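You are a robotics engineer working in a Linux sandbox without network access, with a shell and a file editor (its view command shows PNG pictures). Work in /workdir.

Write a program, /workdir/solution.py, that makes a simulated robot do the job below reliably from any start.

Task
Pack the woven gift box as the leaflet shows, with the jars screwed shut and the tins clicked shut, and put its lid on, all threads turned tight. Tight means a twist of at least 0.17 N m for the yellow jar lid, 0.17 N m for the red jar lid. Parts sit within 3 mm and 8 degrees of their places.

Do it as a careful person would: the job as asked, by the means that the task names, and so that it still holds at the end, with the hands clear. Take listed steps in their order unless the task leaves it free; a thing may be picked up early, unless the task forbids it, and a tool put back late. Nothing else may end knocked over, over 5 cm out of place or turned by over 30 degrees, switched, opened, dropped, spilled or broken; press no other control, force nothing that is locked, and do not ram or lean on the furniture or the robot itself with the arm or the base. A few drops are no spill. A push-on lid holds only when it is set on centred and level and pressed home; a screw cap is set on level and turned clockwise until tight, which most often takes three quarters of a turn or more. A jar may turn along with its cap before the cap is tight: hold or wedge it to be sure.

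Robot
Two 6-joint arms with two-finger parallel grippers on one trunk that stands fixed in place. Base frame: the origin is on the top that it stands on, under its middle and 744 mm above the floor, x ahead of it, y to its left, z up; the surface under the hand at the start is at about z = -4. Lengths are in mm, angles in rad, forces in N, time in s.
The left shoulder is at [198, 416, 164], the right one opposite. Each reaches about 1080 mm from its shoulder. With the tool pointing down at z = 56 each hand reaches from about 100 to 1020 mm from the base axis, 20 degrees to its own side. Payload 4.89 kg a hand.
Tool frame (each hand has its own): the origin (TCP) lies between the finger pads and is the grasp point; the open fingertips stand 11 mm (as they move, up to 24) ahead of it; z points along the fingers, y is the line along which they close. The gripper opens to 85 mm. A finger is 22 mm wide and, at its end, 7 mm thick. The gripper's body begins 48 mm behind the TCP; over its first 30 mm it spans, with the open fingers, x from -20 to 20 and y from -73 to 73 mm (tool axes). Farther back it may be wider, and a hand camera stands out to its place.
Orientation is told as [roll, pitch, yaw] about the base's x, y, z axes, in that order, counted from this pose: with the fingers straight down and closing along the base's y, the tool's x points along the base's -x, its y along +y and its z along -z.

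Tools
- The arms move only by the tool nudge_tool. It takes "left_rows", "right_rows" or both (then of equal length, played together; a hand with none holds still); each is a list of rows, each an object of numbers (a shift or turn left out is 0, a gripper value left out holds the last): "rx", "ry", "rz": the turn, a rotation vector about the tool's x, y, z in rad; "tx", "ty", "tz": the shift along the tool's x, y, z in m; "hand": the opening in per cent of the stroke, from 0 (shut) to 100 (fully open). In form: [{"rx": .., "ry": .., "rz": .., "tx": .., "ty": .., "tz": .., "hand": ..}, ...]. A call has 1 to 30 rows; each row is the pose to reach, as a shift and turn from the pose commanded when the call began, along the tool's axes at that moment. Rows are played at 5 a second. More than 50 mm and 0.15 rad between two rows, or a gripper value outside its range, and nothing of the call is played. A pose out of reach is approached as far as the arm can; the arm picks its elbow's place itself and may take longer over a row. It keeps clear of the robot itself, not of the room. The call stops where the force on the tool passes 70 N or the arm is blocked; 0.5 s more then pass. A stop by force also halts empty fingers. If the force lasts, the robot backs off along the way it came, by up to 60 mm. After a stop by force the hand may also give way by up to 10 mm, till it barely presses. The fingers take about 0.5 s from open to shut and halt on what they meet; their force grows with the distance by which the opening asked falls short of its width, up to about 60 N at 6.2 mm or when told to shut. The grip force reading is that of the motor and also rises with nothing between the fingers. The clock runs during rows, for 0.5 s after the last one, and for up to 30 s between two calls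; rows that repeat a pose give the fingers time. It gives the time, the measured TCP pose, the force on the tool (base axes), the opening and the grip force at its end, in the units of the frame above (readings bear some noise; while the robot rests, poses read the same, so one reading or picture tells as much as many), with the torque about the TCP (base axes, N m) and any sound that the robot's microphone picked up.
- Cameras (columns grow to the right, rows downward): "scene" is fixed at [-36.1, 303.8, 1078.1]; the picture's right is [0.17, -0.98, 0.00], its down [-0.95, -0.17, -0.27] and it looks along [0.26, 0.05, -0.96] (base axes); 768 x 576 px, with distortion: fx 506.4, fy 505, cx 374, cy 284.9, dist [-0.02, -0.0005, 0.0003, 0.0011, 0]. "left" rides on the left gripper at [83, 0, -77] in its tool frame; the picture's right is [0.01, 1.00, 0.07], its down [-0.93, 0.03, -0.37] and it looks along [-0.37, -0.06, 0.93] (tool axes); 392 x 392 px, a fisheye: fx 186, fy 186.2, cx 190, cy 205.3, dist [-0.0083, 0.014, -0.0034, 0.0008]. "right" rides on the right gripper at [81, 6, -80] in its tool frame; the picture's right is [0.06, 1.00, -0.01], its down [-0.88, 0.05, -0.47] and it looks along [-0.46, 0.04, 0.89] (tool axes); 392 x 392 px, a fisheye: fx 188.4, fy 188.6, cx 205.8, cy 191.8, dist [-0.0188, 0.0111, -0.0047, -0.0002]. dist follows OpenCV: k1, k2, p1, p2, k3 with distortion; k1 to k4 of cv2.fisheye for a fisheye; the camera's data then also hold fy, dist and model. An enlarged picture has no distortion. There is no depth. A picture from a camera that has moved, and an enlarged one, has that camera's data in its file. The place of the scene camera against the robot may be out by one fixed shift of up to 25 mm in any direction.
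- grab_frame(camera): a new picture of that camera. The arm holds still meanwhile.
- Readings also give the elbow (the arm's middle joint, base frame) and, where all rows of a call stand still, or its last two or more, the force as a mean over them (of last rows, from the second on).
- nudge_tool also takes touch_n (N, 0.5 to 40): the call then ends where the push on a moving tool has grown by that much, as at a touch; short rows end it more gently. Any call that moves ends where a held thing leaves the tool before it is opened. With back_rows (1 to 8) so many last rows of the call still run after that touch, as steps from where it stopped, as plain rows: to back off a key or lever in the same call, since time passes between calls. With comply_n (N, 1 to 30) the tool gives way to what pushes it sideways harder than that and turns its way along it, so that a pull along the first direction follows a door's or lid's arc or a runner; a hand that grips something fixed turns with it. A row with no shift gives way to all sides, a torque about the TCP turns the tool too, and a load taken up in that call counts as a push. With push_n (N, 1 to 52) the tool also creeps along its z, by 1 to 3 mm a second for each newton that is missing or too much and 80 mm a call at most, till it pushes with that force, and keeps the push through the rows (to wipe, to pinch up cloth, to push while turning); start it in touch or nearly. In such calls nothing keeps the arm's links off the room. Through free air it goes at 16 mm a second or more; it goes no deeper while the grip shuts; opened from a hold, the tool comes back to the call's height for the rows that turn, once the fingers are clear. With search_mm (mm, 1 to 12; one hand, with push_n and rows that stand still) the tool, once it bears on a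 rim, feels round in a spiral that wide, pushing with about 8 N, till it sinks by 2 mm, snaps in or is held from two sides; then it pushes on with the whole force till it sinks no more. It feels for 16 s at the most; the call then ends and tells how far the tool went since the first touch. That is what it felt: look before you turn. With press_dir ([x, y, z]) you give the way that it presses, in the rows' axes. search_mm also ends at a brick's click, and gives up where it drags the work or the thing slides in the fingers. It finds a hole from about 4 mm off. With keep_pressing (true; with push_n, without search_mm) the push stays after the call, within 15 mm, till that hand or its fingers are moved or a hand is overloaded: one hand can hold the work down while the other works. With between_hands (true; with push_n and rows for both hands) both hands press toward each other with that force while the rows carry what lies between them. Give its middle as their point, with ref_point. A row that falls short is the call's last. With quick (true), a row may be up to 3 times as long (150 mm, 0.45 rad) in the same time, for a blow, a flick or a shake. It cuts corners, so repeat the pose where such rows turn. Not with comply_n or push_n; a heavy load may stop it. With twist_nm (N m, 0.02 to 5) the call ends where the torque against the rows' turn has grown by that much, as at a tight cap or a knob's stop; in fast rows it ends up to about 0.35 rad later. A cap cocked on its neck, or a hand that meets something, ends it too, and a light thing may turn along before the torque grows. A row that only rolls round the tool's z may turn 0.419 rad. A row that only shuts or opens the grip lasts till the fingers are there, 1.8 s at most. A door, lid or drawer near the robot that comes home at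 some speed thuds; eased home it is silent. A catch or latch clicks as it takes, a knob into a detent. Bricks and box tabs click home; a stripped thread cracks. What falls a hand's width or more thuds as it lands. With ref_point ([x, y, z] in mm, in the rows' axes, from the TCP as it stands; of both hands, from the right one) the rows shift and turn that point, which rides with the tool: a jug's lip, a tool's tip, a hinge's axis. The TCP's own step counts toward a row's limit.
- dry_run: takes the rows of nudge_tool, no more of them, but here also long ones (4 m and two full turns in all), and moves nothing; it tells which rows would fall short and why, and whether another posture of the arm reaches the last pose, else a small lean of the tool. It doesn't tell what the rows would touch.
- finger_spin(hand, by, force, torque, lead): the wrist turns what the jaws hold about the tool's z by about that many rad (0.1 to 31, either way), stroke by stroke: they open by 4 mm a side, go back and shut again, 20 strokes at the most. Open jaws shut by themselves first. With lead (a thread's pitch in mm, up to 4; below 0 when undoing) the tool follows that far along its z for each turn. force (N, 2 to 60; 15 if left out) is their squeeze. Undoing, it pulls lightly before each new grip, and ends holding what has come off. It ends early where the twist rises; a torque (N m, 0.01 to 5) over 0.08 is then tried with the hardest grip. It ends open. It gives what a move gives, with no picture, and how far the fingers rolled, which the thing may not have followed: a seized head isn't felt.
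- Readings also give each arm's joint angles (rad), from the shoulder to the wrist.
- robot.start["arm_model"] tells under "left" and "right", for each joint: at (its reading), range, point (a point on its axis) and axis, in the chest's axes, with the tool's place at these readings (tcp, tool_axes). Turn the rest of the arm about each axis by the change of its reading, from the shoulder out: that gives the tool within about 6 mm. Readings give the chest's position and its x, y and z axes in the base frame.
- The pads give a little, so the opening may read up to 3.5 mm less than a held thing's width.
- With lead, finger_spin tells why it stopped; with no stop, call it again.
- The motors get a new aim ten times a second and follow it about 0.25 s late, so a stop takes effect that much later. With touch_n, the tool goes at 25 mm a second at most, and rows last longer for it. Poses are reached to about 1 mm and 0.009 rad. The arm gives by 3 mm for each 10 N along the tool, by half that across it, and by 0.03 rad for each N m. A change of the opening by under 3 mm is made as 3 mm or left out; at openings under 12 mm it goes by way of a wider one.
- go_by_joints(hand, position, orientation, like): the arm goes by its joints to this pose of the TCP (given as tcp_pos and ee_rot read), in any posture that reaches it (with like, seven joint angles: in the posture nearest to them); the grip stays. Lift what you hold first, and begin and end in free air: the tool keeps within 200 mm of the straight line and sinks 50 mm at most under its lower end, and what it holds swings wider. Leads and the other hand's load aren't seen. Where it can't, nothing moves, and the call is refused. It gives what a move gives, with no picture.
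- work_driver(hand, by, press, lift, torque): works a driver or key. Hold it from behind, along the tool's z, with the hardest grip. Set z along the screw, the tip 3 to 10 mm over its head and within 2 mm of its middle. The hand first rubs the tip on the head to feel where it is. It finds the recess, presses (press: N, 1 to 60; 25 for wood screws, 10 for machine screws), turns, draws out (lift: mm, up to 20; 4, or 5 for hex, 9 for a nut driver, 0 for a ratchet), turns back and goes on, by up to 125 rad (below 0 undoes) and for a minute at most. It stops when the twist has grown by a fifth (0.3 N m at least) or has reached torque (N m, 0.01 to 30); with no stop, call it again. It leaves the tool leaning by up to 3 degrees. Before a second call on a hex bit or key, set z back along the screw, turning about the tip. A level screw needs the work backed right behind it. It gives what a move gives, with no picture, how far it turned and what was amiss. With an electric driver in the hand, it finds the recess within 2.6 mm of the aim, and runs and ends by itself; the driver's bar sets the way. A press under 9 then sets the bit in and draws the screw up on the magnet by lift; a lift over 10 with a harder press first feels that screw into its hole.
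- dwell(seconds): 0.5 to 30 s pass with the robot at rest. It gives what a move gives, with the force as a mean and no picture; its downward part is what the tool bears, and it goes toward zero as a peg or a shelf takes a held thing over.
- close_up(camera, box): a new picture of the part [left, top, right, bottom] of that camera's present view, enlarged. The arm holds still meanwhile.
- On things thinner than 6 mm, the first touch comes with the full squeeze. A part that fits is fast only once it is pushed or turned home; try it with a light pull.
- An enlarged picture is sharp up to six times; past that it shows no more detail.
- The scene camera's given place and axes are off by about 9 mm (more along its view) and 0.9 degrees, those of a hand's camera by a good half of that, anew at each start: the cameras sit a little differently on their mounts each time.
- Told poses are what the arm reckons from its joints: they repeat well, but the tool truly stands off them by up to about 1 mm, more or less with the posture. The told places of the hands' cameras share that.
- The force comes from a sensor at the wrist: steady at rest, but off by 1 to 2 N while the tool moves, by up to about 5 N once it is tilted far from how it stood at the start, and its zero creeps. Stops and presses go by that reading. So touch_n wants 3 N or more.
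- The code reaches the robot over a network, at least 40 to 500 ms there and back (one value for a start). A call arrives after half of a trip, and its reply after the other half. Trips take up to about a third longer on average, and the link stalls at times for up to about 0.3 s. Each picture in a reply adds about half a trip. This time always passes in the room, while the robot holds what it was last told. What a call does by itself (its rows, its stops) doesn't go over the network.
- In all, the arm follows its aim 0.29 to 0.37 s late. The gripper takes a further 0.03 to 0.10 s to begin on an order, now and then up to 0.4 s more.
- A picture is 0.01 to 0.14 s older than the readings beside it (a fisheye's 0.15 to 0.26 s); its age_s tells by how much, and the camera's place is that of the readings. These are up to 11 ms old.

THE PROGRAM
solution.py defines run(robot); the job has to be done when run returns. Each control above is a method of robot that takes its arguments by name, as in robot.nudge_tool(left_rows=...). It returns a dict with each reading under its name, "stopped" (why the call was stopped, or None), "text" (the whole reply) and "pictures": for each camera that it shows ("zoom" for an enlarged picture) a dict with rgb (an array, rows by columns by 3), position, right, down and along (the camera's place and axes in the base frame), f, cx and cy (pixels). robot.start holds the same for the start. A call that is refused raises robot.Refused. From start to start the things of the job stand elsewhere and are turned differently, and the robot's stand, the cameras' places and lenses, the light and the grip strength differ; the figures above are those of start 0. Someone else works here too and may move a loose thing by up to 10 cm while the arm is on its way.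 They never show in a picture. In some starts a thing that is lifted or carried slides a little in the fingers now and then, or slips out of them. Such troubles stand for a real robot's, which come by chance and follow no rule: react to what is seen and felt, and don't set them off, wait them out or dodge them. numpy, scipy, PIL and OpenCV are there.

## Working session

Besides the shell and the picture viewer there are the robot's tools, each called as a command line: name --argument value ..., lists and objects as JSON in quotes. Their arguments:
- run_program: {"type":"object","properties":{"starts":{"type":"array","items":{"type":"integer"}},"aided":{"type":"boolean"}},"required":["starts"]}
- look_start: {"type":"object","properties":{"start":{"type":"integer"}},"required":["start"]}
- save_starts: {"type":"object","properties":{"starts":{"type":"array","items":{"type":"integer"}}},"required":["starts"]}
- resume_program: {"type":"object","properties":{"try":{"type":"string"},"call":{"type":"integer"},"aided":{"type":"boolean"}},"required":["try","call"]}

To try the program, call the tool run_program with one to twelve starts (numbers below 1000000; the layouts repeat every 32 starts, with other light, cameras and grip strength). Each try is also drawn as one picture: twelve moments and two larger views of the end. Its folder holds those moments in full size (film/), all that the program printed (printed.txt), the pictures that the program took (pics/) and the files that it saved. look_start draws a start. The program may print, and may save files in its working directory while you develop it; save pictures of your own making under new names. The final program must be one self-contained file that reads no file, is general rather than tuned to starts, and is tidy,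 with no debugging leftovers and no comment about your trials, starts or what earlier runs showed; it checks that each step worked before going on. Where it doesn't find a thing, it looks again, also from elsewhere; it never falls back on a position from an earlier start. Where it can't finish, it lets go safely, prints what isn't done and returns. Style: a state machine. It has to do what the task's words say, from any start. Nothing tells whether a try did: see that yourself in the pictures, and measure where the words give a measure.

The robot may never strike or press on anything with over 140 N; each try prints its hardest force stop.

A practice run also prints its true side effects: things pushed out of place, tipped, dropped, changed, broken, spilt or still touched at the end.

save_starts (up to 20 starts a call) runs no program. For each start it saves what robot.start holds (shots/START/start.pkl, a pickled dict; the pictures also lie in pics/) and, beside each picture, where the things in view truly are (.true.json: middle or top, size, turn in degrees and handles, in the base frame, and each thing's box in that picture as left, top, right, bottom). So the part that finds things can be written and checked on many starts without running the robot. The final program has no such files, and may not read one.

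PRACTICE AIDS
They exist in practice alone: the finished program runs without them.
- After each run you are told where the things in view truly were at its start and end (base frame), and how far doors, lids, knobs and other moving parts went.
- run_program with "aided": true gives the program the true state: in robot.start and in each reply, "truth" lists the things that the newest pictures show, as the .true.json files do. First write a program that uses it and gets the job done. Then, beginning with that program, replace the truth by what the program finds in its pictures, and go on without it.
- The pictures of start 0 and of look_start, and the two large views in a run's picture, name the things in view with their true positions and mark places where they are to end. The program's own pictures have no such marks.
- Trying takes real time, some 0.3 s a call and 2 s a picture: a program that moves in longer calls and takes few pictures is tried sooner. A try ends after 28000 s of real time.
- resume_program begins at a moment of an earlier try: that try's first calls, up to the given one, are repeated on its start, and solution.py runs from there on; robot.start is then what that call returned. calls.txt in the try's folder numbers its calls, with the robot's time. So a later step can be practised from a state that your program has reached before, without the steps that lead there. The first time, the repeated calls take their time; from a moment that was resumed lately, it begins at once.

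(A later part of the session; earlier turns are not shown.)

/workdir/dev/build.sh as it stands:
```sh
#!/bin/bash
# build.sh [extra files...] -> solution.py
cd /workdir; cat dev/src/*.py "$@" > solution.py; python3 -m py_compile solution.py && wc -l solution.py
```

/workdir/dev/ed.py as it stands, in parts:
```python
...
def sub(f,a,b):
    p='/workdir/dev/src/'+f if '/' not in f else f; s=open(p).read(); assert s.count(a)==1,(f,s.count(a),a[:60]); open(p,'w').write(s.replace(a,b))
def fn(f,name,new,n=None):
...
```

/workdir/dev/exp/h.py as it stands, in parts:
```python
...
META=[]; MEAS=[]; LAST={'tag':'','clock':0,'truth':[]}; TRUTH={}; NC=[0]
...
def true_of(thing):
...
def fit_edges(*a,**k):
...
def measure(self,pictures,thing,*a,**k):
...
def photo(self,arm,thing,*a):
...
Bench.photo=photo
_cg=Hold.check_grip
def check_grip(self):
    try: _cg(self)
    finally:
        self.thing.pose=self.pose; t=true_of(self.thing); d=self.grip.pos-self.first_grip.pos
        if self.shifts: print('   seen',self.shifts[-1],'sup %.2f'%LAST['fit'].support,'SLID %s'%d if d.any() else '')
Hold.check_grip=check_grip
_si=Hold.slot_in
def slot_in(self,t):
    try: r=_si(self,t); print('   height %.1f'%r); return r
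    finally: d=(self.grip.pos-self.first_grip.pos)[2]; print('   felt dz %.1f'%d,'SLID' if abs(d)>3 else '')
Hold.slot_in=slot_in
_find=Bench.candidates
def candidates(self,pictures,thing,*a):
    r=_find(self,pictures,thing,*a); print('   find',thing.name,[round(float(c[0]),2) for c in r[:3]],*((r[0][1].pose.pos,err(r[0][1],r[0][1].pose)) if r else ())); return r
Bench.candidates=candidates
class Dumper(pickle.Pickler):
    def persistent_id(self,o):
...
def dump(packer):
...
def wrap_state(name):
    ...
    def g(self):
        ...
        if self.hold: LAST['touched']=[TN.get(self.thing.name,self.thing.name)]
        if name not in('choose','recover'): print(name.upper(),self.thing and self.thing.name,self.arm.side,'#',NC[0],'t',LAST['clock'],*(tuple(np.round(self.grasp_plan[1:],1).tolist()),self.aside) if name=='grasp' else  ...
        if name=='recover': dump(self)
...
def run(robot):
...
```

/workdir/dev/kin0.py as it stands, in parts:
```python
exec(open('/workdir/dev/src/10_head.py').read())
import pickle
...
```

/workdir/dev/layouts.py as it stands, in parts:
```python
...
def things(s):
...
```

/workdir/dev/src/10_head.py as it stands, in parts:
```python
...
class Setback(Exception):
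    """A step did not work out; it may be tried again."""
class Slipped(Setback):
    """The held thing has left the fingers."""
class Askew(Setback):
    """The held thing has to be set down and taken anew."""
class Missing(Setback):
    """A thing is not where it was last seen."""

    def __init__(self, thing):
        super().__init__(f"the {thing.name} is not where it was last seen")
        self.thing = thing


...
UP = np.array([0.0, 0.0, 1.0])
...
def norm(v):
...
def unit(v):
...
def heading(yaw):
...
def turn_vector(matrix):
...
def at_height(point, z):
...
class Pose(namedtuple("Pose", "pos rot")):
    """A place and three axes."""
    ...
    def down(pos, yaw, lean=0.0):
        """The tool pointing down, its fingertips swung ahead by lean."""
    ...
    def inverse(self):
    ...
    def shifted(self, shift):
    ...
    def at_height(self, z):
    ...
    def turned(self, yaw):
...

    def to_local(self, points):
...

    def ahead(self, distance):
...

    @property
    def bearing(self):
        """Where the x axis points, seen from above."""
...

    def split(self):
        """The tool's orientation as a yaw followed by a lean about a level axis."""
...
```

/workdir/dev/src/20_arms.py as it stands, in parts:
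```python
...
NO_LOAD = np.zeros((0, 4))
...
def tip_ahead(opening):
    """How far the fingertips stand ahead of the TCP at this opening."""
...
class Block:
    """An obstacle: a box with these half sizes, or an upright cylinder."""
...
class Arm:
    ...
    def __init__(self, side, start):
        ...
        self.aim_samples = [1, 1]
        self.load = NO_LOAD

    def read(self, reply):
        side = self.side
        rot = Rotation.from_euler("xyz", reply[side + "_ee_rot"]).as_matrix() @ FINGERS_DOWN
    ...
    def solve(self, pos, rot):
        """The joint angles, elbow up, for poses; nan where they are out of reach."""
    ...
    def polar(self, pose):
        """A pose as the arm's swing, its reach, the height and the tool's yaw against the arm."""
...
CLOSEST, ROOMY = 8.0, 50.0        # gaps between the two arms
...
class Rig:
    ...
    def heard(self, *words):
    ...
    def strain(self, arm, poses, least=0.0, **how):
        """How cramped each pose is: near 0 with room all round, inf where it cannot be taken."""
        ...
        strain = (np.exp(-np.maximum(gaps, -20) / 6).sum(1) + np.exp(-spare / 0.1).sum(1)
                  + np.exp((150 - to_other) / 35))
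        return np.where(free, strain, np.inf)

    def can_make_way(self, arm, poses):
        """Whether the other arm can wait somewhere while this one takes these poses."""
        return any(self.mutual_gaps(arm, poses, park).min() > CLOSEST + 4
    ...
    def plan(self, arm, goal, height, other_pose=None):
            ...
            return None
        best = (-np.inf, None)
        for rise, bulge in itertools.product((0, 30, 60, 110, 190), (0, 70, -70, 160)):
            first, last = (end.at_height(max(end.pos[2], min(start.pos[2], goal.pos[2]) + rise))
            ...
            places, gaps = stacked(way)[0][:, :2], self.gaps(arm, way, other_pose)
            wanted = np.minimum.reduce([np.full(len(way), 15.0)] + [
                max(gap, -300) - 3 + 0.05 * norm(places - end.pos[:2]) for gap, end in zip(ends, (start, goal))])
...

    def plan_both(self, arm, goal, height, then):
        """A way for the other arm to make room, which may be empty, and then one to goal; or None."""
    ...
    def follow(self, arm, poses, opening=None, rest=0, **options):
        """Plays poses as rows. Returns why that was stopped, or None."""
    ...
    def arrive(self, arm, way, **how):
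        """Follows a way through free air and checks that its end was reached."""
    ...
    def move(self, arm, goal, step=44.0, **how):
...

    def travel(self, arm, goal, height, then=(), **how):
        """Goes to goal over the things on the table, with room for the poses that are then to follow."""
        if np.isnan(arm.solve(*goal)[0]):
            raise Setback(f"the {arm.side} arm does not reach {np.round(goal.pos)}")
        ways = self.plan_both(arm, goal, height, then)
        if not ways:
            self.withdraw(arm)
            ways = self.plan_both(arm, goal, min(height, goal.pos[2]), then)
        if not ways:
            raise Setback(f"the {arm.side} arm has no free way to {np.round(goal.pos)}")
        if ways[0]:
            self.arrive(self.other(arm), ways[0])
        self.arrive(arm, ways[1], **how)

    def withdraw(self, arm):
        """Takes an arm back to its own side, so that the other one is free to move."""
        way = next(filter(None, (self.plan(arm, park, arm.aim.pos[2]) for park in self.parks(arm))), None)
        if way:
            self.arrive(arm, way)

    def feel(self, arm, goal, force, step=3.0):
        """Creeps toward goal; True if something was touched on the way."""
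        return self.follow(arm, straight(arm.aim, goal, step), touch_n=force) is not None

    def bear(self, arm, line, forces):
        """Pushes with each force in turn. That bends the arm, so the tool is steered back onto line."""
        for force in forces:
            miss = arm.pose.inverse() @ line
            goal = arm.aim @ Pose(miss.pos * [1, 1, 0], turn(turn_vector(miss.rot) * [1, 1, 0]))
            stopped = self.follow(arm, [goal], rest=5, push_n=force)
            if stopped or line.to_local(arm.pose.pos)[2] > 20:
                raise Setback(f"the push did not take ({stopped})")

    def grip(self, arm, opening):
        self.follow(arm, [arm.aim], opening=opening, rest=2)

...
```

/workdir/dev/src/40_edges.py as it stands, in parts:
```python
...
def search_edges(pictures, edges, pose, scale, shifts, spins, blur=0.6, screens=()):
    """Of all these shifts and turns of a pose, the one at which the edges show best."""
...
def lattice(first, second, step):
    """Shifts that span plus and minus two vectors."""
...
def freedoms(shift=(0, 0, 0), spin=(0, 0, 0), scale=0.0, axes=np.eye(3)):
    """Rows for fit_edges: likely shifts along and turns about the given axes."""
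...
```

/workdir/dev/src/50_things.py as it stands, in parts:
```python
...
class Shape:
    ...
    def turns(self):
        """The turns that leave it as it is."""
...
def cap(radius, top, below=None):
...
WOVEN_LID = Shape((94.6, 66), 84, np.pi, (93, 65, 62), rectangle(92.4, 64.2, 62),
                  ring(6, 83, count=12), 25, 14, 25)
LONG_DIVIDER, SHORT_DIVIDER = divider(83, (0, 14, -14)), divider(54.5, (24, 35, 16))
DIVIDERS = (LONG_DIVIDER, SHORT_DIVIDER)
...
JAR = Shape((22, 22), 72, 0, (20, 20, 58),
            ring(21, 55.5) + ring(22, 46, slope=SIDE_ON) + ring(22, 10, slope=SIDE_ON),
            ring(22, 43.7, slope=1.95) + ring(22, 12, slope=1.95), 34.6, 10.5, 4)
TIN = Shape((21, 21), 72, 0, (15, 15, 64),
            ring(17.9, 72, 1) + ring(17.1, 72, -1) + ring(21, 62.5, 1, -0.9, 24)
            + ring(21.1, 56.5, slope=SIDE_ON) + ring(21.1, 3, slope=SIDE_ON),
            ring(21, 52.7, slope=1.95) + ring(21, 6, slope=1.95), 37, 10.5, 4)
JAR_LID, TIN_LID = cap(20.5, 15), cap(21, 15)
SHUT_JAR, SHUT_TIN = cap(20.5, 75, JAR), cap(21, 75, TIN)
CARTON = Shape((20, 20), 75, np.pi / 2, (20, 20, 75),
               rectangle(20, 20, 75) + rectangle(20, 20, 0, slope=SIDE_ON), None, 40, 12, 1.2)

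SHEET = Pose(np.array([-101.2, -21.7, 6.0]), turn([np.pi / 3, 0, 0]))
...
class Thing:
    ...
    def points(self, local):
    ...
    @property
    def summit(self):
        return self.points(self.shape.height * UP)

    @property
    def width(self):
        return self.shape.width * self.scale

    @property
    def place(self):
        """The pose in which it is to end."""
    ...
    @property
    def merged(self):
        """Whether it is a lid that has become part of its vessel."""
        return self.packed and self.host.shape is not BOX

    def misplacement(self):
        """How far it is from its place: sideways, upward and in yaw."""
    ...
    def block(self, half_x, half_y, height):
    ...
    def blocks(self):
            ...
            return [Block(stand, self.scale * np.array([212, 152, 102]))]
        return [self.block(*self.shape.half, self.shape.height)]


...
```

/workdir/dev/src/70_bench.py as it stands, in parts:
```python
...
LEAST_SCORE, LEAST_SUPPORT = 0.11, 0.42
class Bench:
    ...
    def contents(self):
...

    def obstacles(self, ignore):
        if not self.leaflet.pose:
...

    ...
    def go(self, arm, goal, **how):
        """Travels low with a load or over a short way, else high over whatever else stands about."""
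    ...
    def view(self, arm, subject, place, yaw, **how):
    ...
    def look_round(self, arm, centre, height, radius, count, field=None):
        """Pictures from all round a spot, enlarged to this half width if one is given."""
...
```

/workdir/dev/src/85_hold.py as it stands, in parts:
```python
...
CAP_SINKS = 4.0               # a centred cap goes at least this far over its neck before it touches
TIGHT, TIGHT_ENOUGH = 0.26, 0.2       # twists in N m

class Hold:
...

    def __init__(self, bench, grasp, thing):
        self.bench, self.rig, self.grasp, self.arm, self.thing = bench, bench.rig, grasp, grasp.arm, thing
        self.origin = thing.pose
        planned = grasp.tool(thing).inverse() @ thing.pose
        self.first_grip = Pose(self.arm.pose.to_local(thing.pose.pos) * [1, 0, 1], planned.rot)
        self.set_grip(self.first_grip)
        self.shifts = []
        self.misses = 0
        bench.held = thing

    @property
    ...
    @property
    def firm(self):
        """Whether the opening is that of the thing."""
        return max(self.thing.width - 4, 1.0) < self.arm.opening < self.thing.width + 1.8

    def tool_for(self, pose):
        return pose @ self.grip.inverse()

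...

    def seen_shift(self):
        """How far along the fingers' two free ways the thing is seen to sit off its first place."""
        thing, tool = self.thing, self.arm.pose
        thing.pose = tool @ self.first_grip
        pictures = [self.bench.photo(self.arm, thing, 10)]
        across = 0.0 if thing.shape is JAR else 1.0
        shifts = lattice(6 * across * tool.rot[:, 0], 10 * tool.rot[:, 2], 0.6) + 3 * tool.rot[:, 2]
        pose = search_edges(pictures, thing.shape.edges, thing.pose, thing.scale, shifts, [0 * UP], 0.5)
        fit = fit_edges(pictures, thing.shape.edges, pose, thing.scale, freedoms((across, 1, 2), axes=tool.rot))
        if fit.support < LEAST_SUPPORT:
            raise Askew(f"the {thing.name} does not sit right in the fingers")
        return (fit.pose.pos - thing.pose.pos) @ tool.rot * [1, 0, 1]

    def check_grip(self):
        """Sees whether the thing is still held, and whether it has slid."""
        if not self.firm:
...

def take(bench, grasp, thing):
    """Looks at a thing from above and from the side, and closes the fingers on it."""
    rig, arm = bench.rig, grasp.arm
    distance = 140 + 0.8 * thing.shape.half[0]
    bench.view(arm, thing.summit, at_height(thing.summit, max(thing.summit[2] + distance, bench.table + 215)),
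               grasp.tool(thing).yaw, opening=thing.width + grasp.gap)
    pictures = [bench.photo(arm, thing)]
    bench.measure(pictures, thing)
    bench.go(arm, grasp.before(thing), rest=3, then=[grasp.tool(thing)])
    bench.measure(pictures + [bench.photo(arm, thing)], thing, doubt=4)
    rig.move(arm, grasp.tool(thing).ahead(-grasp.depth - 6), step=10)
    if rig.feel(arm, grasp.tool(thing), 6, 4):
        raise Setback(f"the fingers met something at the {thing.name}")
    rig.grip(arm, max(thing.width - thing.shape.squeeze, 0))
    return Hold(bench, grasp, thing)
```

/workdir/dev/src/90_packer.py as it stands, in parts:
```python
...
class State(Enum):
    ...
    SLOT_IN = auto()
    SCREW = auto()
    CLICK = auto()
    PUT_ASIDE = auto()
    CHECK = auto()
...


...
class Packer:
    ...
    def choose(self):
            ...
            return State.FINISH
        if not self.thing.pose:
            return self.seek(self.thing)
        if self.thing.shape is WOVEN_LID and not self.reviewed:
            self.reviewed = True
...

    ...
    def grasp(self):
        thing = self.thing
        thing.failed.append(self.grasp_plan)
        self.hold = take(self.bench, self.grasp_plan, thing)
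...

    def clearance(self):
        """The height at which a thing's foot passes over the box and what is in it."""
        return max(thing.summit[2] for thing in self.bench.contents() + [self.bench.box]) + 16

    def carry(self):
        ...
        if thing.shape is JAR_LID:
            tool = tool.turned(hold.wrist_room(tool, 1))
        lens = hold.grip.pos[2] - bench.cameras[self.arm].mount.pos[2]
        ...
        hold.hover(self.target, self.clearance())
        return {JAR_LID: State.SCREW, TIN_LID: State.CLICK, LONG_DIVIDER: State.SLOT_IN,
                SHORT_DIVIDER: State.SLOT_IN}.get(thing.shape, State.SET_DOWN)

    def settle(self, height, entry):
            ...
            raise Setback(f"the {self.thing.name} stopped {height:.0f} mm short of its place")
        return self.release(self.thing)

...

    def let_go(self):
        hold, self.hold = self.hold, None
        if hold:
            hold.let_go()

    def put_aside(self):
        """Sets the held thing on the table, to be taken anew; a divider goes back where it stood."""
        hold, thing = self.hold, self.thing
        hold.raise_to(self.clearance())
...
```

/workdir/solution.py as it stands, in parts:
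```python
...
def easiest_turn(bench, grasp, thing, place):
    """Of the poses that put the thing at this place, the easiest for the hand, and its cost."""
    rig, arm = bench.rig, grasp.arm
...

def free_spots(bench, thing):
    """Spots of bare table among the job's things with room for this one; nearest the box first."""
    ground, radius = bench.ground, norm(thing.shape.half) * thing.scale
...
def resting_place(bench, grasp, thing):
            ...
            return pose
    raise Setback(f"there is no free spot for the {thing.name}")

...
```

```bash
cd /workdir && cp -r dev/src dev/src_020 && cat > /tmp/p.py <<'E'
exec(open('/workdir/dev/ed.py').read())
sub('10_head.py','''    @property
    def bearing(self):''','''    def apart(self, other):
        """The distance to another pose, with a turn counted as at the rim of the gripper."""
        return norm(self.pos - other.pos) + 50 * norm(turn_vector(self.rot.T @ other.rot))

    @property
    def lean(self):
        """The angle between the z axis and the vertical."""
        return np.arccos(min(abs(self.rot[2, 2]), 1.0))

    @property
    def bearing(self):''')
f='20_arms.py'
sub(f,'''        self.load = NO_LOAD

''','''        self.load = NO_LOAD
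        self.barred = []          # poses that it has failed to get to

''')
sub(f,'''                  + np.exp((150 - to_other) / 35))
''','''                  + np.exp((150 - to_other) / 35))
        for barred in arm.barred:
            strain += (np.exp(-norm(pos - barred.pos) / 60)
                       + [3 * np.exp(-barred.apart(pose) / 40) for pose in poses])
''')
sub(f,"np.full(len(way), 15.0)]","np.full(len(way), room)]")
sub(f,'''        best = (-np.inf, None)
        for rise, bulge''','''        best, room = (-np.inf, None), min(15.0 + 5 * len(arm.barred), 35)
        for rise, bulge''')
sub(f,'''> 0.04:
''','''> 0.04:
            arm.barred.append(way[-1])
''')
fn(f,'travel','''
    def travel(self, arm, goal, height, then=(), **how):
        """Goes to goal over the things on the table, with room for the poses that are to follow."""
        other = self.other(arm)
        if np.isnan(arm.solve(*goal)[0]):
            raise Setback(f"the {arm.side} arm does not reach {np.round(goal.pos)}")
        ways = self.plan_both(arm, goal, height, then)
        for remedy, moved in ((self.edge_away, arm), (self.edge_away, other), (self.withdraw, arm)):
            if not ways:
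                remedy(moved)
                ways = self.plan_both(arm, goal, min(height, goal.pos[2]), then)
        if not ways:
            arm.barred.append(goal)
            raise Setback(f"the {arm.side} arm has no free way to {np.round(goal.pos)}")
        if ways[0]:
            self.arrive(other, ways[0])
        self.arrive(arm, ways[1], **how)

    def edge_away(self, arm):
        """Works an arm out of a tight spot, each step the one that gains the most room."""
        steps = [(18 * unit(np.array(shift)), 0.1 * spin)
                 for *shift, spin in itertools.product((0, 1, -1), repeat=4)]
        way = [arm.aim]
        for _ in range(14):
            options = [way[-1].shifted(shift).turned(spin) for shift, spin in steps]
            gaps = self.gaps(arm, options)
            if gaps[0] > ROOMY or gaps.max() < gaps[0] + 1:
                break
            way.append(options[gaps.argmax()])
        self.arrive(arm, way)
''')
sub(f,'''    def grip(self, arm, opening):''','''    def wrist_room(self, arm, tool, way, ignore):
        """How far the hand can turn from this pose: 1 counter-clockwise, -1 clockwise."""
        angles = np.arange(0, 6.3, 0.1)
        poses = [tool.turned(way * angle) for angle in angles]
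        free = self.gaps(arm, poses, load=NO_LOAD, ignore=ignore) > 10
        return angles[max(np.argmin(free) - 1, 0)]

    def twist(self, arm, forces, limit, angle, pace):
        """Bears down and turns clockwise until the twist reaches limit; returns the twist felt."""
        line, felt, count = arm.pose, 0.0, int(angle / pace) + 1
        self.bear(arm, line, forces)
        for part in np.array_split(np.full(count, angle / count), count // 27 + 1):
            rows = [arm.aim @ Pose.upright([0, 0, 0], turned) for turned in np.cumsum(part)]
            stopped = self.follow(arm, rows, rest=2, push_n=forces[-1], twist_nm=limit)
            if stopped and "torque" in stopped:
                return limit
            if stopped:
                raise Setback(f"the turn was stopped ({stopped})")
            felt, line = max(felt, arm.torque[2]), line.turned(-part.sum())
        self.bear(arm, line, (forces[-1] / 2, 2, 2))
        return felt

    def grip(self, arm, opening):''')

f='50_things.py'
fn(f,'summit','''
    def summit(self):
        corners = self.points(self.shape.corners())
        return at_height(corners.mean(0), corners[:, 2].max())

    @property
    def lying(self):
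        return self.pose.lean > np.pi / 4
''')
fn(f,'merged','''
    def merged(self):
        """Whether it is a lid that has become part of its vessel."""
        return bool(self.host) and self.host.shape in (SHUT_JAR, SHUT_TIN)
''')
sub(f,'''        return [self.block(*self.shape.half, self.shape.height)]
''','''        if self.lying:
            half = self.scale * np.r_[self.shape.half, self.shape.height / 2]
            return [Block(self.pose.ahead(half[2]), half, not self.shape.period)]
        return [self.block(*self.shape.half, self.shape.height)]
''')
sub(f,"cap(20.5, 75, JAR), cap(21, 75, TIN)","cap(20.5, 76, JAR), cap(21, 76, TIN)")
sub(f,"None, 40, 12, 1.2)\n","None, 40, 12, 2.2)\nTALL_SHAPES, LIDS = (JAR, TIN, CARTON), (JAR_LID, TIN_LID, WOVEN_LID)\n")
E
python3 /tmp/p.py
cat > dev/src/80_grasps.py <<'E'
# ---------------------------------------------------------------- choosing how to take and set down

RELEASE_GAP = 4.5
WAIST = 40.0                  # the height at which a leaning hand takes a tall thing
RELAY_COST = 2.0              # of first bringing a thing within easier reach


class Grasp(namedtuple("Grasp", "arm local width depth gap")):
    """A way to take a thing.

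    local is the tool's pose against it; the fingers reach over it by depth and open wider by gap.
    """

    def tool(self, pose):
        """The tool's pose that holds the thing in this pose."""
        return pose @ self.local

    def before(self, pose):
        """The pose from which the fingers go round the thing."""
        return self.tool(pose).ahead(-self.depth - 25)


def by_the_top(arm, thing, leans=(0.0,)):
    """Grasps at a thing's upper end, with their costs."""
    shape = thing.shape
    yaws = shape.turns() + (np.pi / 2 if shape is WOVEN_LID else 0)
    depths = (shape.depth, 0.75 * shape.depth, 6.0)
    for yaw, lean, along, depth in itertools.product(yaws, leans, shape.hold_at, depths):
        middle = shape.height * thing.scale - depth / 2
        reach = min(depth / 2, (middle - 3 - 11 * abs(np.sin(lean))) / np.cos(lean))
        local = Pose.down(middle * UP + along * heading(yaw), yaw, lean)
        yield (1.5 * abs(lean) + 0.1 * shape.hold_at.index(along) + 3 * (1 - depth / shape.depth),
               Grasp(arm, local.ahead(reach - tip_ahead(thing.width)), thing.width, depth, 0))


def by_the_waist(arm, thing):
    """Leaning grasps round a tall thing's body, standing or lying, with their costs."""
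    width = 2 * thing.shape.half[0] * thing.scale
    for yaw, side, lean in itertools.product(thing.shape.turns(), (1, -1), (0.3, 0.55, 0.8, 1.0)):
        local = Pose.down(WAIST * thing.scale * UP, yaw, side * lean).ahead(9 - tip_ahead(width))
        tool = thing.pose @ local
        if tool.rot[2, 2] < -0.4:
            yield 1.5 * max(lean, tool.lean) + abs(tool.rot[2, 1]), Grasp(arm, local, width, 48, 0)


def easiest_grasp(bench, thing, options):
    """Of these grasps of one arm, the easiest where the thing is, and its cost."""
    rig, pose, box = bench.rig, thing.pose, bench.box
    own_costs, options = zip(*options)
    arm = options[0].arm
    tools = [grasp.tool(pose) for grasp in options]
    raised = [tool.shifted(100 * UP) for tool in tools]
    outward = (pose.pos - box.pose.pos) / max(norm(pose.pos - box.pose.pos), 300)
    own_costs = [cost - 0.05 * outward @ tool.rot[:, 0]
                 + sum(0.3 + (old.apart(tool) < 30) for old_arm, old in thing.failed if old_arm is arm)
                 for cost, tool in zip(own_costs, tools)]
    slotted = thing.near_place and thing.shape in DIVIDERS
    found = []
    for gap, gap_cost in ((18, 0.0), (10, 0.25), (5, 0.7)):
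        how = dict(opening=options[0].width + gap, ignore=[box] + bench.dividers if slotted else [thing])
        costs = (rig.strain(arm, tools, least=-1, **how) + 0.5 * rig.strain(arm, raised, **how)
                 + 0.5 * rig.strain(arm, [grasp.before(pose) for grasp in options], **how))
        found += [(cost + gap_cost, i, gap) for i, cost in enumerate(costs + own_costs)]
    for cost, i, gap in sorted(found)[:80]:
        if np.isfinite(cost) and rig.can_make_way(arm, [tools[i], raised[i]]):
            return cost, options[i]._replace(gap=gap)
    return np.inf, None


def easiest_turn(bench, grasp, thing, place):
    """Of the poses that put the thing at this place, the easiest for the hand, and its cost."""
    rig, arm = bench.rig, grasp.arm
    options = [place.turned(angle) for angle in thing.shape.turns()]
    tools = [grasp.tool(pose) for pose in options]
    ignore = [thing, thing.host] + (bench.dividers if thing.shape in DIVIDERS else [])
    how = dict(opening=grasp.width + RELEASE_GAP, load=NO_LOAD, ignore=ignore)
    costs = (rig.strain(arm, tools, least=-5, **how)
             + 0.5 * rig.strain(arm, [tool.shifted(90 * UP) for tool in tools], **how)
             + [0.02 * abs(arm.polar(tool)[3] - arm.polar(arm.pose)[3]) for tool in tools])
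    return costs.min(), options[costs.argmin()]


def choose_grasp(bench, thing, at_work):
    """How to take the thing, and whether it first has to be stood up or brought nearer."""
    def packing_cost(grasp):
        return (easiest_turn(bench, grasp, thing, thing.place)[0] + (grasp.arm not in bench.calibrated)
                + (2.0 if thing.near_place else 0.2) * (grasp.arm is not at_work))

    arms, options = bench.rig.arms, [(np.inf, None, False)]
    for arm in [] if thing.lying else arms:
        cost, grasp = easiest_grasp(bench, thing, by_the_top(arm, thing))
        if grasp:
            options.append((cost + packing_cost(grasp), grasp, False))
    relay = RELAY_COST + min(packing_cost(next(by_the_top(arm, thing))[1]) for arm in arms)
    if thing.shape not in DIVIDERS and not thing.near_place and all(cost > relay for cost, *_ in options):
        for arm in arms:
            ways = [by_the_top(arm, thing, (0, 0.2, -0.2, 0.4, -0.4, 0.6, -0.6))]
            if thing.shape in TALL_SHAPES:
                ways = [by_the_waist(arm, thing)] + ([] if thing.lying else [by_the_top(arm, thing)])
            for cost, grasp in (easiest_grasp(bench, thing, way) for way in ways):
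                options.append((cost + relay, grasp, True))
    _, grasp, aside = min(options, key=lambda option: option[0])
    if not grasp:
        raise Missing(thing, "cannot be taken where it seems to be")
    return grasp, aside


def free_spots(bench, thing):
    """Spots of bare table among the job's things with room for this one; nearest the box first."""
    ground, radius = bench.ground, norm(thing.shape.half) * thing.scale
    room = ndimage.distance_transform_edt(ndimage.median_filter(ground.bare, 3)) * ground.STEP
    spots = ground.points[::3, ::3][room[::3, ::3] > radius + 15] * [1, 1, 0] + bench.table * UP
    balls = np.c_[spots + 10 * UP, np.full(len(spots), radius + 35)]
    clear = np.all([block.gaps(balls) > 0 for block in bench.obstacles([thing])[1:]], 0)
    return sorted(spots[clear], key=lambda spot: norm(spot - bench.box.pose.pos))[:150]


def resting_place(bench, grasp, thing):
    """A pose on the table that this grasp can put the thing in, from where it is easily packed."""
    rig, best = bench.rig, (np.inf, None)
    upright = next(by_the_top(bench.calibrated[0], thing))[1]
    how = dict(opening=grasp.width + RELEASE_GAP, load=NO_LOAD, ignore=[thing])
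    for spot in free_spots(bench, thing):
        detour = norm(spot - bench.box.pose.pos) / 500
        if detour + 0.2 > best[0]:
            break
        poses = [Pose.upright(spot, yaw) for yaw in np.arange(12) * np.pi / 6]
        tools = [grasp.tool(pose) for pose in poses]
        costs = (detour + rig.strain(grasp.arm, tools, least=-1, **how)
                 + rig.strain(grasp.arm, [grasp.before(pose).shifted(30 * UP) for pose in poses], **how)
                 + 0.5 * rig.strain(upright.arm, [upright.tool(pose) for pose in poses], **how).min())
        if costs.min() < best[0] and rig.can_make_way(grasp.arm, [tools[costs.argmin()]]):
            best = (costs.min(), poses[costs.argmin()])
    if best[1] is None:
        raise Setback(f"there is no free spot for the {thing.name}")
    return best[1]


E
cat > /tmp/p.py <<'E'
exec(open('/workdir/dev/ed.py').read())
sub('10_head.py','''    def __init__(self, thing):
        super().__init__(f"the {thing.name} is not where it was last seen")''','''    def __init__(self, thing, sign="is not where it was last seen"):
        super().__init__(f"the {thing.name} {sign}")''')
f='85_hold.py'
sub(f,"TIGHT, TIGHT_ENOUGH = 0.26, 0.2       # twists in N m","SNUG, TIGHT, TIGHT_ENOUGH = 0.09, 0.26, 0.2       # twists in N m")
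fn(f,'__init__','''
    def __init__(self, bench, grasp, thing):
        self.bench, self.rig, self.grasp, self.arm = bench, bench.rig, grasp, grasp.arm
        self.thing = bench.held = thing
        self.origin = thing.pose
        self.first_grip = Pose(self.arm.pose.to_local(thing.pose.pos) * [1, 0, 1], grasp.local.rot.T)
        self.set_grip(self.first_grip)
        self.first_shift = None
        self.misses = 0
''')
fn(f,'firm','''
    def firm(self):
        """Whether the fingers press on something as wide as the thing."""
        width = self.grasp.width
        return max(width - 4, 1.0) < self.arm.opening < width + 1.8 and self.arm.squeeze > 3
''')
fn(f,'seen_shift','''
    def seen_shift(self):
        """How far the thing is seen to sit off its first place in the fingers; None if it is not seen."""
        thing, tool = self.thing, self.arm.pose
        thing.pose = tool @ self.first_grip
        pictures, screens = [self.bench.photo(self.arm, thing, 10)], self.bench.screens(thing)
        shifts = lattice(6 * tool.rot[:, 0], 10 * tool.rot[:, 2], 0.6) + 3 * tool.rot[:, 2]
        pose = search_edges(pictures, thing.shape.edges, thing.pose, thing.scale, shifts, [0 * UP],
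                            0.5, screens)
        fit = fit_edges(pictures, thing.shape.edges, pose, thing.scale,
                        freedoms((1, 1, 2), axes=tool.rot), screens=screens)
        if fit.support < LEAST_SUPPORT:
            return None
        return (fit.pose.pos - thing.pose.pos) @ tool.rot * [1, 0, 1]
''')
fn(f,'check_grip','''
    def check_grip(self):
        """Feels whether the thing is still held; a lid has to sit true, so it is also looked at."""
        if not self.firm:
            raise Slipped(f"the fingers do not hold the {self.thing.name}")
        if self.thing.shape not in LIDS or self.grasp.local.lean > 0.1:
            return
        shift = self.seen_shift()
        if self.first_shift is None:
            self.first_shift = np.zeros(3) if shift is None or norm(shift) > 2.5 else shift
        elif shift is None:
            raise Askew(f"the {self.thing.name} does not sit right in the fingers")
        else:
            slide = shift - self.first_shift
            self.set_grip(self.first_grip.shifted(slide * (np.abs(slide) > 1.3)))
''')
for n in ('wrist_room','regrip','twist'): fn(f,n,'')
fn(f,'click','')
fn(f,'screw','''
    def run_down(self):
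        """Turns a cap onto its thread, as far as the wrist goes or until it is snug."""
        room = self.rig.wrist_room(self.arm, self.arm.aim, -1, self.bench.packing())
        self.rig.twist(self.arm, (12, 12), SNUG, room, 0.14)
''')
fn(f,'let_go','''
    def let_go(self):
        """Opens only a little, so that the thing stays put, and draws the fingers off it."""
        self.thing.pose = Pose.upright(self.pose.pos, self.pose.bearing)
        self.bench.held, self.arm.load = None, NO_LOAD
        self.rig.grip(self.arm, max(self.arm.opening, self.grasp.width, 9) + RELEASE_GAP)
        self.rig.move(self.arm, self.arm.aim.ahead(-self.grasp.depth - 25), step=8)
''')
fn(f,'take','''
def take(bench, grasp, thing):
    """Looks at a thing from two places, and closes the fingers on it."""
    rig, arm, yaw = bench.rig, grasp.arm, grasp.tool(thing.pose).yaw
    height = max(thing.summit[2] + 140 + 0.8 * thing.shape.half[0], bench.table + 215)

    def approach():
        bench.go(arm, grasp.before(thing.pose), then=[grasp.tool(thing.pose)], rest=3)

    rig.grip(arm, grasp.width + grasp.gap)
    if grasp.local.lean > 0.1:
        bench.inspect(arm, [thing], yaw, height)
        approach()
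    else:
        bench.view(arm, thing.summit, at_height(thing.summit, height), yaw)
        pictures = [bench.photo(arm, thing)]
        bench.measure(pictures, thing)
        approach()
        bench.measure(pictures + [bench.photo(arm, thing)], thing, doubt=4)
    tool, squeeze = grasp.tool(thing.pose), thing.shape.squeeze + 0.4 * min(len(thing.failed) - 1, 3)
    rig.move(arm, tool.ahead(-grasp.depth - 6), step=10)
    if rig.feel(arm, tool, 6, 4):
        raise Setback(f"the fingers met something at the {thing.name}")
    rig.grip(arm, max(grasp.width - squeeze, 0))
    return Hold(bench, grasp, thing)


# ---------------------------------------------------------------- fastening a lid that has been set on

def touch_lid(bench, arm, vessel, wind_back=0.0):
    """Sets both fingertips on a lid, near its edge: so they push without relying on their grip."""
    rig, opening = bench.rig, vessel.width - 12

    def tool(yaw):
        return Pose.down(vessel.summit + tip_ahead(opening) * UP, yaw)

    yaws = vessel.shape.turns()
    yaw = yaws[rig.strain(arm, [tool(yaw) for yaw in yaws], ignore=bench.packing()).argmin()]
    yaw += min(rig.wrist_room(arm, tool(yaw), 1, bench.packing()), wind_back)
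    bench.inspect(arm, [vessel], yaw, vessel.summit[2] + 150)
    bench.go(arm, tool(yaw).shifted(25 * UP), then=[tool(yaw)], opening=opening, rest=2)
    if not rig.feel(arm, tool(yaw).shifted(-4 * UP), 4):
        raise Setback(f"the fingertips missed the lid of the {vessel.name}")


def tighten(bench, arm, jar):
    """Turns a cap tight while the push on it wedges the jar against the box's floor."""
    rig = bench.rig
    touch_lid(bench, arm, jar, wind_back=1.5)
    room = min(rig.wrist_room(arm, arm.aim, -1, bench.packing()), 3.0)
    felt = rig.twist(arm, (18, 36, 52, 52), TIGHT, room, 0.06)
    if felt < TIGHT_ENOUGH:
        raise Setback(f"the lid of the {jar.name} still turns at {felt:.2f} N m")


def click_shut(bench, arm, tin):
    """Presses a push-on lid harder and harder until it has snapped."""
    rig = bench.rig
    touch_lid(bench, arm, tin)
    line = arm.pose
    for force in (15, 26, 36, 45, 52, 52):
        rig.bear(arm, line, [force])
        if rig.heard("snap", "click") and force > 20:
            break
    rig.bear(arm, line, (force / 2, 2, 2))
    if not rig.heard("snap", "click"):
        raise Setback(f"the lid of the {tin.name} did not click")
''')
sub('70_bench.py','''    def obstacles(self''','''    def packing(self):
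        return [self.box] + self.contents()

    def obstacles(self''')
f='90_packer.py'
sub(f,'''    SCREW = auto()
    CLICK = auto()
''','''    SET_LID_ON = auto()
    FASTEN = auto()
''')
sub(f,'''        if not self.thing.pose:
            return self.seek(self.thing)
''','''        if self.thing.merged:
            return State.FASTEN
        if not self.thing.pose:
            return self.seek(self.thing)
''')
sub(f,"thing.failed.append(self.grasp_plan)","thing.failed.append((self.arm, self.grasp_plan.tool(thing.pose)))")
sub(f,"self.bench.contents() + [self.bench.box]) + 16","self.bench.packing()) + 16")
sub(f,"hold.wrist_room(tool, 1)","self.rig.wrist_room(self.arm, tool, 1, bench.packing())")
sub(f,'''        return {JAR_LID: State.SCREW, TIN_LID: State.CLICK, LONG_DIVIDER: State.SLOT_IN,
                SHORT_DIVIDER: State.SLOT_IN}.get(thing.shape, State.SET_DOWN)''','''        if thing in bench.dividers:
            return State.SLOT_IN
        return State.SET_DOWN if thing.host is bench.box else State.SET_LID_ON''')
fn(f,'screw','''
    def set_lid_on(self):
        """Starts a lid on its vessel; from then on the two are one thing."""
        hold, lid, vessel = self.hold, self.thing, self.thing.host
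        self.rig.sounds.clear()
        hold.set_on_neck(self.target)
        if lid.shape is JAR_LID:
            hold.run_down()
        else:
            hold.press(10)
        vessel.pose = vessel.pose._replace(pos=at_height(hold.pose.pos, vessel.pose.pos[2]))
        vessel.shape, vessel.tint = SHUT_JAR if lid.shape is JAR_LID else SHUT_TIN, lid.tint
        self.let_go()
        return State.FASTEN
''')
fn(f,'click','''
    def fasten(self):
        lid, vessel = self.thing, self.thing.host
        (tighten if lid.shape is JAR_LID else click_shut)(self.bench, self.arm, vessel)
        lid.packed, self.unchecked = True, [vessel]
        self.rig.move(self.arm, self.arm.aim.shifted(35 * UP), step=8)
        return State.CHECK
''')
fn(f,'shut','')
fn(f,'release','''
    def release(self):
        self.unchecked = [self.thing]
        self.reviewed &= self.thing.shape is WOVEN_LID
        self.let_go()
        return State.CHECK
''')
s=open('/workdir/dev/src/'+f).read().replace('self.release(self.thing)','self.release()'); open('/workdir/dev/src/'+f,'w').write(s)
h='/workdir/dev/exp/h.py'
sub(h,"*(tuple(np.round(self.grasp_plan[1:],1).tolist()),self.aside)","*('yaw %.1f lean %.1f'%(self.grasp_plan.tool(self.thing.pose).yaw,self.grasp_plan.local.lean),np.round(self.grasp_plan[3:],1).tolist(),self.aside)")
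sub(h,"        if self.shifts: print('   seen',self.shifts[-1],'sup %.2f'%LAST['fit'].support,'SLID %s'%d if d.any() else '')","        print('   grip w %.1f/%.1f F %.0f'%(self.arm.opening,self.grasp.width,self.arm.squeeze),*(('first',self.first_shift,'sup %.2f'%LAST['fit'].support) if self.first_shift is not None else ()),'SLID %s'%d if d.any() else '')")
sub(h,"self.thing.pose=self.pose; t=true_of(self.thing); d=","d=")
sub(h,"72/75","72/76")
E
python3 /tmp/p.py; dev/build.sh dev/exp/h.py; cat dev/g1.py dev/layouts.py
```

```text
2300 solution.py
exec(open('dev/lib.py').read())
from layouts import things
class Fake:
    class Refused(Exception): pass
    def __init__(s,n): s.start=pickle.load(open(f'shots/{n}/start.pkl','rb'))
    def grab_frame(s,camera): return {'pictures':s.start['pictures']}
def bench_of(n):
    rig=Rig(Fake(n)); b=Bench(rig); T=things(n); N={t['name']:t for t in T}; sc=tscale(T); sh=[t for t in T if t['name']=='short divider']
    N['first short divider'],N['second short divider']=sh
    for a in rig.arms: a.pose=a.aim=rig.parks(a)[0]; a.joints=a.solve(*a.pose)
    for k,t in b.things.items():
        if k in('leaflet','divider holder'): continue
        t.pose=tpose(N[TN.get(k,k)]); t.scale=sc
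    b.table=b.box.pose.pos[2]; b.box.pose=b.box.pose.turned(np.pi*(b.box.pose.rot[1,0]>0))
    L=[t for t in T if t['name']=='leaflet' and abs(t['centre'][1]-b.box.pose.pos[1])<350]
    if L:
        l=L[0]; k=l['size'][0]/420; p=tpose(l); b.leaflet.pose=Pose(p.to_base([101*k,-74*k,0]),p.rot); b.leaflet.scale=k
    else: b.leaflet.pose=Pose.upright([570,b.box.pose.pos[1]-40,b.table],-np.pi/2)
    cells={'yellow':(-1,-1),'red':(1,-1),'green':(-1,1),'blue':(1,1),'purple':(0,-1),'white':(0,1)}
    return rig,b,plan_steps(b.things,cells)
if __name__=='__main__':
  for n in range(32):
    rig,b,steps=bench_of(n); b.calibrated=[rig.arms[0]]; o=[]; t0=time.time()
    for t in steps:
        c,g=direct_grasp(b,t)
        if g is None:
            op=[x for a in rig.arms for x in itertools.islice(grasps(b,a,t,LEANS),1)]
            o.append((t.name,t.pose.pos[:2].astype(int).tolist(),'RELAY',[(g.arm.side,round(float(c),1),g.lean) for c,g in op]))
        else:
            if g.arm not in b.calibrated or c>2.5 and 'carton' not in t.name or g.gap<10 or g.depth<t.shape.depth: o.append((t.name,g.arm.side,round(float(c),1),g.gap,g.depth))
            if g.arm not in b.calibrated: b.calibrated.append(g.arm)
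        t.pose=t.place
        if t.host is not b.box: t.pose=None
    print(n,round(time.time()-t0),*o)
import json,pickle,numpy as np,cv2
def things(s):
    T={}
    for c in ['scene','left','right']:
        for t in json.load(open(f'/workdir/shots/{s}/pics/000_{c}.true.json'))['things']:
            T.setdefault((t['name'],tuple(t.get('centre',t.get('top')))),t)
    return list(T.values())
if __name__=='__main__':
    from collections import Counter
    C=Counter()
    ims=[]
    for s in range(32):
        T=things(s)
        im=np.full((190,380,3),255,np.uint8)
        P=lambda x,y:(int((950-y)/4),int((700-x)/4))
        for b in (420,-420):
            cv2.circle(im,P(60,b),75//4,(150,150,150),-1); cv2.circle(im,P(60,b),850//4,(200,200,200),1);cv2.circle(im,P(60,b),250//4,(200,200,200),1)
        cv2.circle(im,P(0,0),50//4,(0,0,0),-1)
        for t in T:
            C[t['name']]+=1
            n=t['name']
            col=(0,200,230) if 'yellow' in n else (0,0,255) if 'red' in n else (0,160,0) if 'green' in n else (255,0,0) if 'blue' in n else (160,0,160) if 'purple' in n else (100,100,100) if 'white' in n else (30,100,160) if 'woven' in n or 'divid' in n else (0,0,0)
            if 'size' not in t: print(s,t); continue
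            c=t['centre'];sz=t['size'];a=np.radians(t['yaw'])
            if 'jar' in n or 'tin' in n: cv2.circle(im,P(*c[:2]),int(sz[0]/8),col,1 if 'lid' in n else -1)
            else:
                pts=[P(c[0]+i*sz[0]/2*np.cos(a)-j*sz[1]/2*np.sin(a),c[1]+i*sz[0]/2*np.sin(a)+j*sz[1]/2*np.cos(a)) for i,j in((1,1),(1,-1),(-1,-1),(-1,1))]
                cv2.polylines(im,[np.array(pts)],True,col,1)
                if n=='woven lid': cv2.circle(im,P(*c[:2]),3,col,-1)
            if t['tilt']>1 and n!='rhizome': print(s,t)
        cv2.putText(im,str(s),(5,15),0,0.5,(0,0,0),1); cv2.rectangle(im,(0,0),(379,189),(0,0,0),1)
        ims.append(im)
    print(C)
    cv2.imwrite('v/a.png',np.vstack([np.hstack(ims[i:i+4]) for i in range(0,32,4)]))
```

```bash
cd /workdir && cat > dev/exp/e8.py <<'E'

LAID=[]
def lay_down(p,thing,look=True):
    b,rig=p.bench,p.rig; p.thing=thing
    opts=[easiest_grasp(b,thing,[(c+2*(a not in b.calibrated),g) for c,g in by_the_waist(a,thing) if abs(g.local.lean-0.8)<0.01]) for a in rig.arms]
    cost,g=min(opts,key=lambda o:o[0]); print('LAY',thing.name,g and g.arm.side,cost,'#',NC[0]); LAST['tag']='lay'
    if not g: return
    arm=p.arm=g.arm; thing.failed=[0]; h=p.hold=take(b,g,thing); thing.failed=[]; h.check_grip(); h.raise_to(b.table+90)
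    lean=-np.sign(g.local.rot[2,0])*(np.pi/2-0.8); best=(np.inf,None); rng=np.random.default_rng(NC[0])
    for spot in free_spots(b,thing)[:90:6]:
        poses=[Pose.down(spot,y,lean)@h.grip.inverse() for y in np.arange(12)*np.pi/6+rng.random()]
        poses=[q.at_height(b.table+thing.shape.half[0]*thing.scale) for q in poses]
        c=rig.strain(arm,[h.tool_for(q) for q in poses],load=NO_LOAD,opening=g.width+5)+rng.random(12)*0.3+0.5*rig.strain(arm,[h.tool_for(q).shifted(60*UP) for q in poses])
        if c.min()<best[0]: best=(c.min(),poses[c.argmin()])
    t=best[1]; print('  to',t.pos,t.rot[:,2],best[0]); assert t.lean>1.5
    h.hover(t,t.pos[2]+30); print('  height',h.lower(t)); q=h.pose; p.let_go(); thing.pose=t
    if not look: return
    n=len(META); LAST['tag']='round'; b.look_round(arm,t.pos+rng.normal(size=3)*[30,30,0],b.table+280,80,5); m=len(META); LAST['tag']='lying'
    yaw=arm.pose.yaw
    for side in(-1,1):
        b.view(arm,thing.summit,at_height(thing.summit,b.table+215)+38*side*heading(yaw+np.pi/2),yaw); b.photo(arm,thing,25)
    LAID.append(dict(name=thing.name,pose=tuple(t),scale=thing.scale,round=list(range(n,m)),zooms=[m,m+1],table=b.table,truth=true_of(thing))); print('  true',true_of(thing),thing.summit)
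    Dumper(open('laid%d.pkl'%(len(LAID)-1),'wb')).dump((p,LAID[-1]))
def main(robot):
    p=Packer(robot); start=int(os.getcwd().split('start')[-1]) if 'start' in os.getcwd() else 0
    names=['yellow jar','red jar','green tin','yellow lid','red lid','green lid'] if start<16 else []
    _ps=plan_steps
    def ps(things,cells): return [t for t in _ps(things,cells) if t.name in names or t.name=='long divider' and not names]
    globals()['plan_steps']=ps
    _t=tighten
    def t2(bench,arm,jar):
        _t(bench,arm,jar); rig=bench.rig
        if jar.name=='red jar':
            print('  MARGIN'); rig.bear(arm,arm.pose,(18,36,52,52))
            for k in range(10): rig.follow(arm,[arm.aim@Pose.upright([0,0,0],0.025)],rest=3,push_n=52)
            rig.bear(arm,arm.pose,(26,2,2))
    globals()['tighten']=t2
    p.finish=lambda:State.END
    p.run()
    for n in ['yellow jar','red jar','green tin','blue tin','purple carton','white carton']:
        t=p.bench.things[n]
        if n in names or not t.pose: continue
        if n=='white carton': object.__setattr__(CARTON,'squeeze',(3.0,4.5,9.0)[start%3])
        try: lay_down(p,t)
        except Setback as e:
            print('LAY:',e)
            try: p.let_go(); p.rig.move(p.arm,p.arm.aim.ahead(-60),step=10)
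            except Setback as e: print(e)
E
dev/build.sh dev/exp/h.py dev/exp/e8.py; grep -n "getcwd" dev/exp/*.py | head -3
```

```text
2348 solution.py
dev/exp/e5.py:76:    print(os.getcwd(),os.path.exists('/workdir/runs'))
dev/exp/e5h.py:87:    print(os.getcwd(),os.path.exists('/workdir/runs'))
dev/exp/e8.py:25:    p=Packer(robot); start=int(os.getcwd().split('start')[-1]) if 'start' in os.getcwd() else 0
```

run_program --starts '[5,16]' --aided true

```text
start 5: the program ran to its end; ended at 1007 s after 496 calls; force stops 0; side effects: gift galangal is still touched; picture: runs/022_start5/film.png
truly, at the start (base frame, mm): woven gift box middle [322.0, 206.0, 23.0], turned -94.0 degrees; woven lid middle [541.0, -96.0, 40.0], turned 162.0 degrees; long divider middle [514.0, 262.0, 24.0], turned 85.0 degrees; short divider middle [446.0, 270.0, 24.0], turned 84.0 degrees; short divider middle [480.0, 266.0, 24.0], turned 84.0 degrees; yellow turmeric jar middle [351.0, 471.0, 34.0], turned 10.0 degrees; red ginger jar middle [115.0, 40.0, 34.0], turned 161.0 degrees; green fingerroot tin middle [216.0, 429.0, 34.0], turned -153.0 degrees; blue galangal tin middle [543.0, 532.0, 34.0], turned 86.0 degrees; purple tea carton middle [290.0, 549.0, 35.0], turned 166.0 degrees; white tea carton middle [150.0, 227.0, 35.0], turned -167.0 degrees; yellow jar lid middle [298.0, 640.0, 5.0], turned 148.0 degrees; red jar lid middle [391.0, 345.0, 5.0], turned 89.0 degrees; green tin lid middle [588.0, 589.0, 5.0], turned 167.0 degrees; blue tin lid middle [374.0, 571.0, 5.0], turned 1.0 degrees; leaflet middle [637.0, 228.0, 133.0], turned -97.0 degrees
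truly, at the end (base frame, mm): woven gift box middle [321.0, 205.0, 23.0], turned -94.0 degrees; woven lid middle [541.0, -96.0, 40.0], turned 162.0 degrees; long divider middle [514.0, 262.0, 24.0], turned 85.0 degrees; short divider middle [446.0, 270.0, 24.0], turned 84.0 degrees; short divider middle [480.0, 266.0, 24.0], turned 84.0 degrees; yellow turmeric jar middle [296.0, 263.0, 39.0], turned -32.0 degrees; red ginger jar middle [286.0, 151.0, 39.0], turned 170.0 degrees; green fingerroot tin middle [354.0, 260.0, 39.0], turned 95.0 degrees; blue galangal tin middle [543.0, 532.0, 124.0], turned 86.0 degrees; purple tea carton middle [290.0, 549.0, 35.0], turned 166.0 degrees; white tea carton middle [150.0, 227.0, 35.0], turned -167.0 degrees; yellow jar lid middle [296.0, 263.0, 70.0], turned -26.0 degrees; red jar lid middle [289.0, 151.0, 82.0], turned -65.0 degrees; green tin lid middle [354.0, 260.0, 70.0], turned -92.0 degrees; blue tin lid middle [374.0, 571.0, 5.0], turned 1.0 degrees; slotted holder middle [480.0, 266.0, 7.0], turned -96.0 degrees

start 16: the program ran to its end; ended at 284 s after 126 calls; force stops 0; side effects: gift turmeric is still touched; picture: runs/022_start16/film.png
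truly, at the start (base frame, mm): woven gift box middle [344.0, 145.0, 15.0], turned -99.0 degrees; woven lid middle [365.0, -77.0, 31.0], turned -104.0 degrees; long divider middle [512.0, 124.0, 16.0], turned 89.0 degrees; short divider middle [448.0, 125.0, 16.0], turned -92.0 degrees; short divider middle [480.0, 125.0, 16.0], turned 89.0 degrees; yellow turmeric jar middle [275.0, 314.0, 26.0], turned -136.0 degrees; red ginger jar middle [251.0, -23.0, 26.0], turned 55.0 degrees; green fingerroot tin middle [188.0, 65.0, 26.0], turned 97.0 degrees; blue galangal tin middle [527.0, 353.0, 26.0], turned -82.0 degrees; white tea carton middle [354.0, 429.0, 27.0], turned 95.0 degrees; purple tea carton middle [494.0, 469.0, 27.0], turned -149.0 degrees; yellow jar lid middle [402.0, 277.0, -1.0], turned -103.0 degrees; red jar lid middle [228.0, 392.0, -1.0], turned -1.0 degrees; green tin lid middle [420.0, 500.0, -1.0], turned -81.0 degrees; blue tin lid middle [242.0, 165.0, -1.0], turned 154.0 degrees; rhizome middle [348.0, 744.0, 3.0], turned 74.0 degrees
truly, at the end (base frame, mm): woven gift box middle [343.0, 144.0, 15.0], turned -99.0 degrees; woven lid middle [365.0, -77.0, 31.0], turned -104.0 degrees; long divider middle [343.0, 145.0, 16.0], turned 81.0 degrees; short divider middle [448.0, 125.0, 16.0], turned -92.0 degrees; short divider middle [480.0, 125.0, 16.0], turned 89.0 degrees; yellow turmeric jar middle [275.0, 314.0, 116.0], turned -136.0 degrees; red ginger jar middle [251.0, -23.0, 26.0], turned 55.0 degrees; green fingerroot tin middle [188.0, 65.0, 26.0], turned 97.0 degrees; blue galangal tin middle [527.0, 353.0, 26.0], turned -82.0 degrees; white tea carton middle [354.0, 429.0, 27.0], turned 95.0 degrees; purple tea carton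 middle [494.0, 469.0, 27.0], turned -149.0 degrees; yellow jar lid middle [402.0, 277.0, -1.0], turned -103.0 degrees; red jar lid middle [228.0, 392.0, -1.0], turned -1.0 degrees; green tin lid middle [420.0, 500.0, -1.0], turned -81.0 degrees; blue tin lid middle [242.0, 165.0, -1.0], turned 154.0 degrees; slotted holder middle [480.0, 125.0, 1.0], turned -91.0 degrees
```

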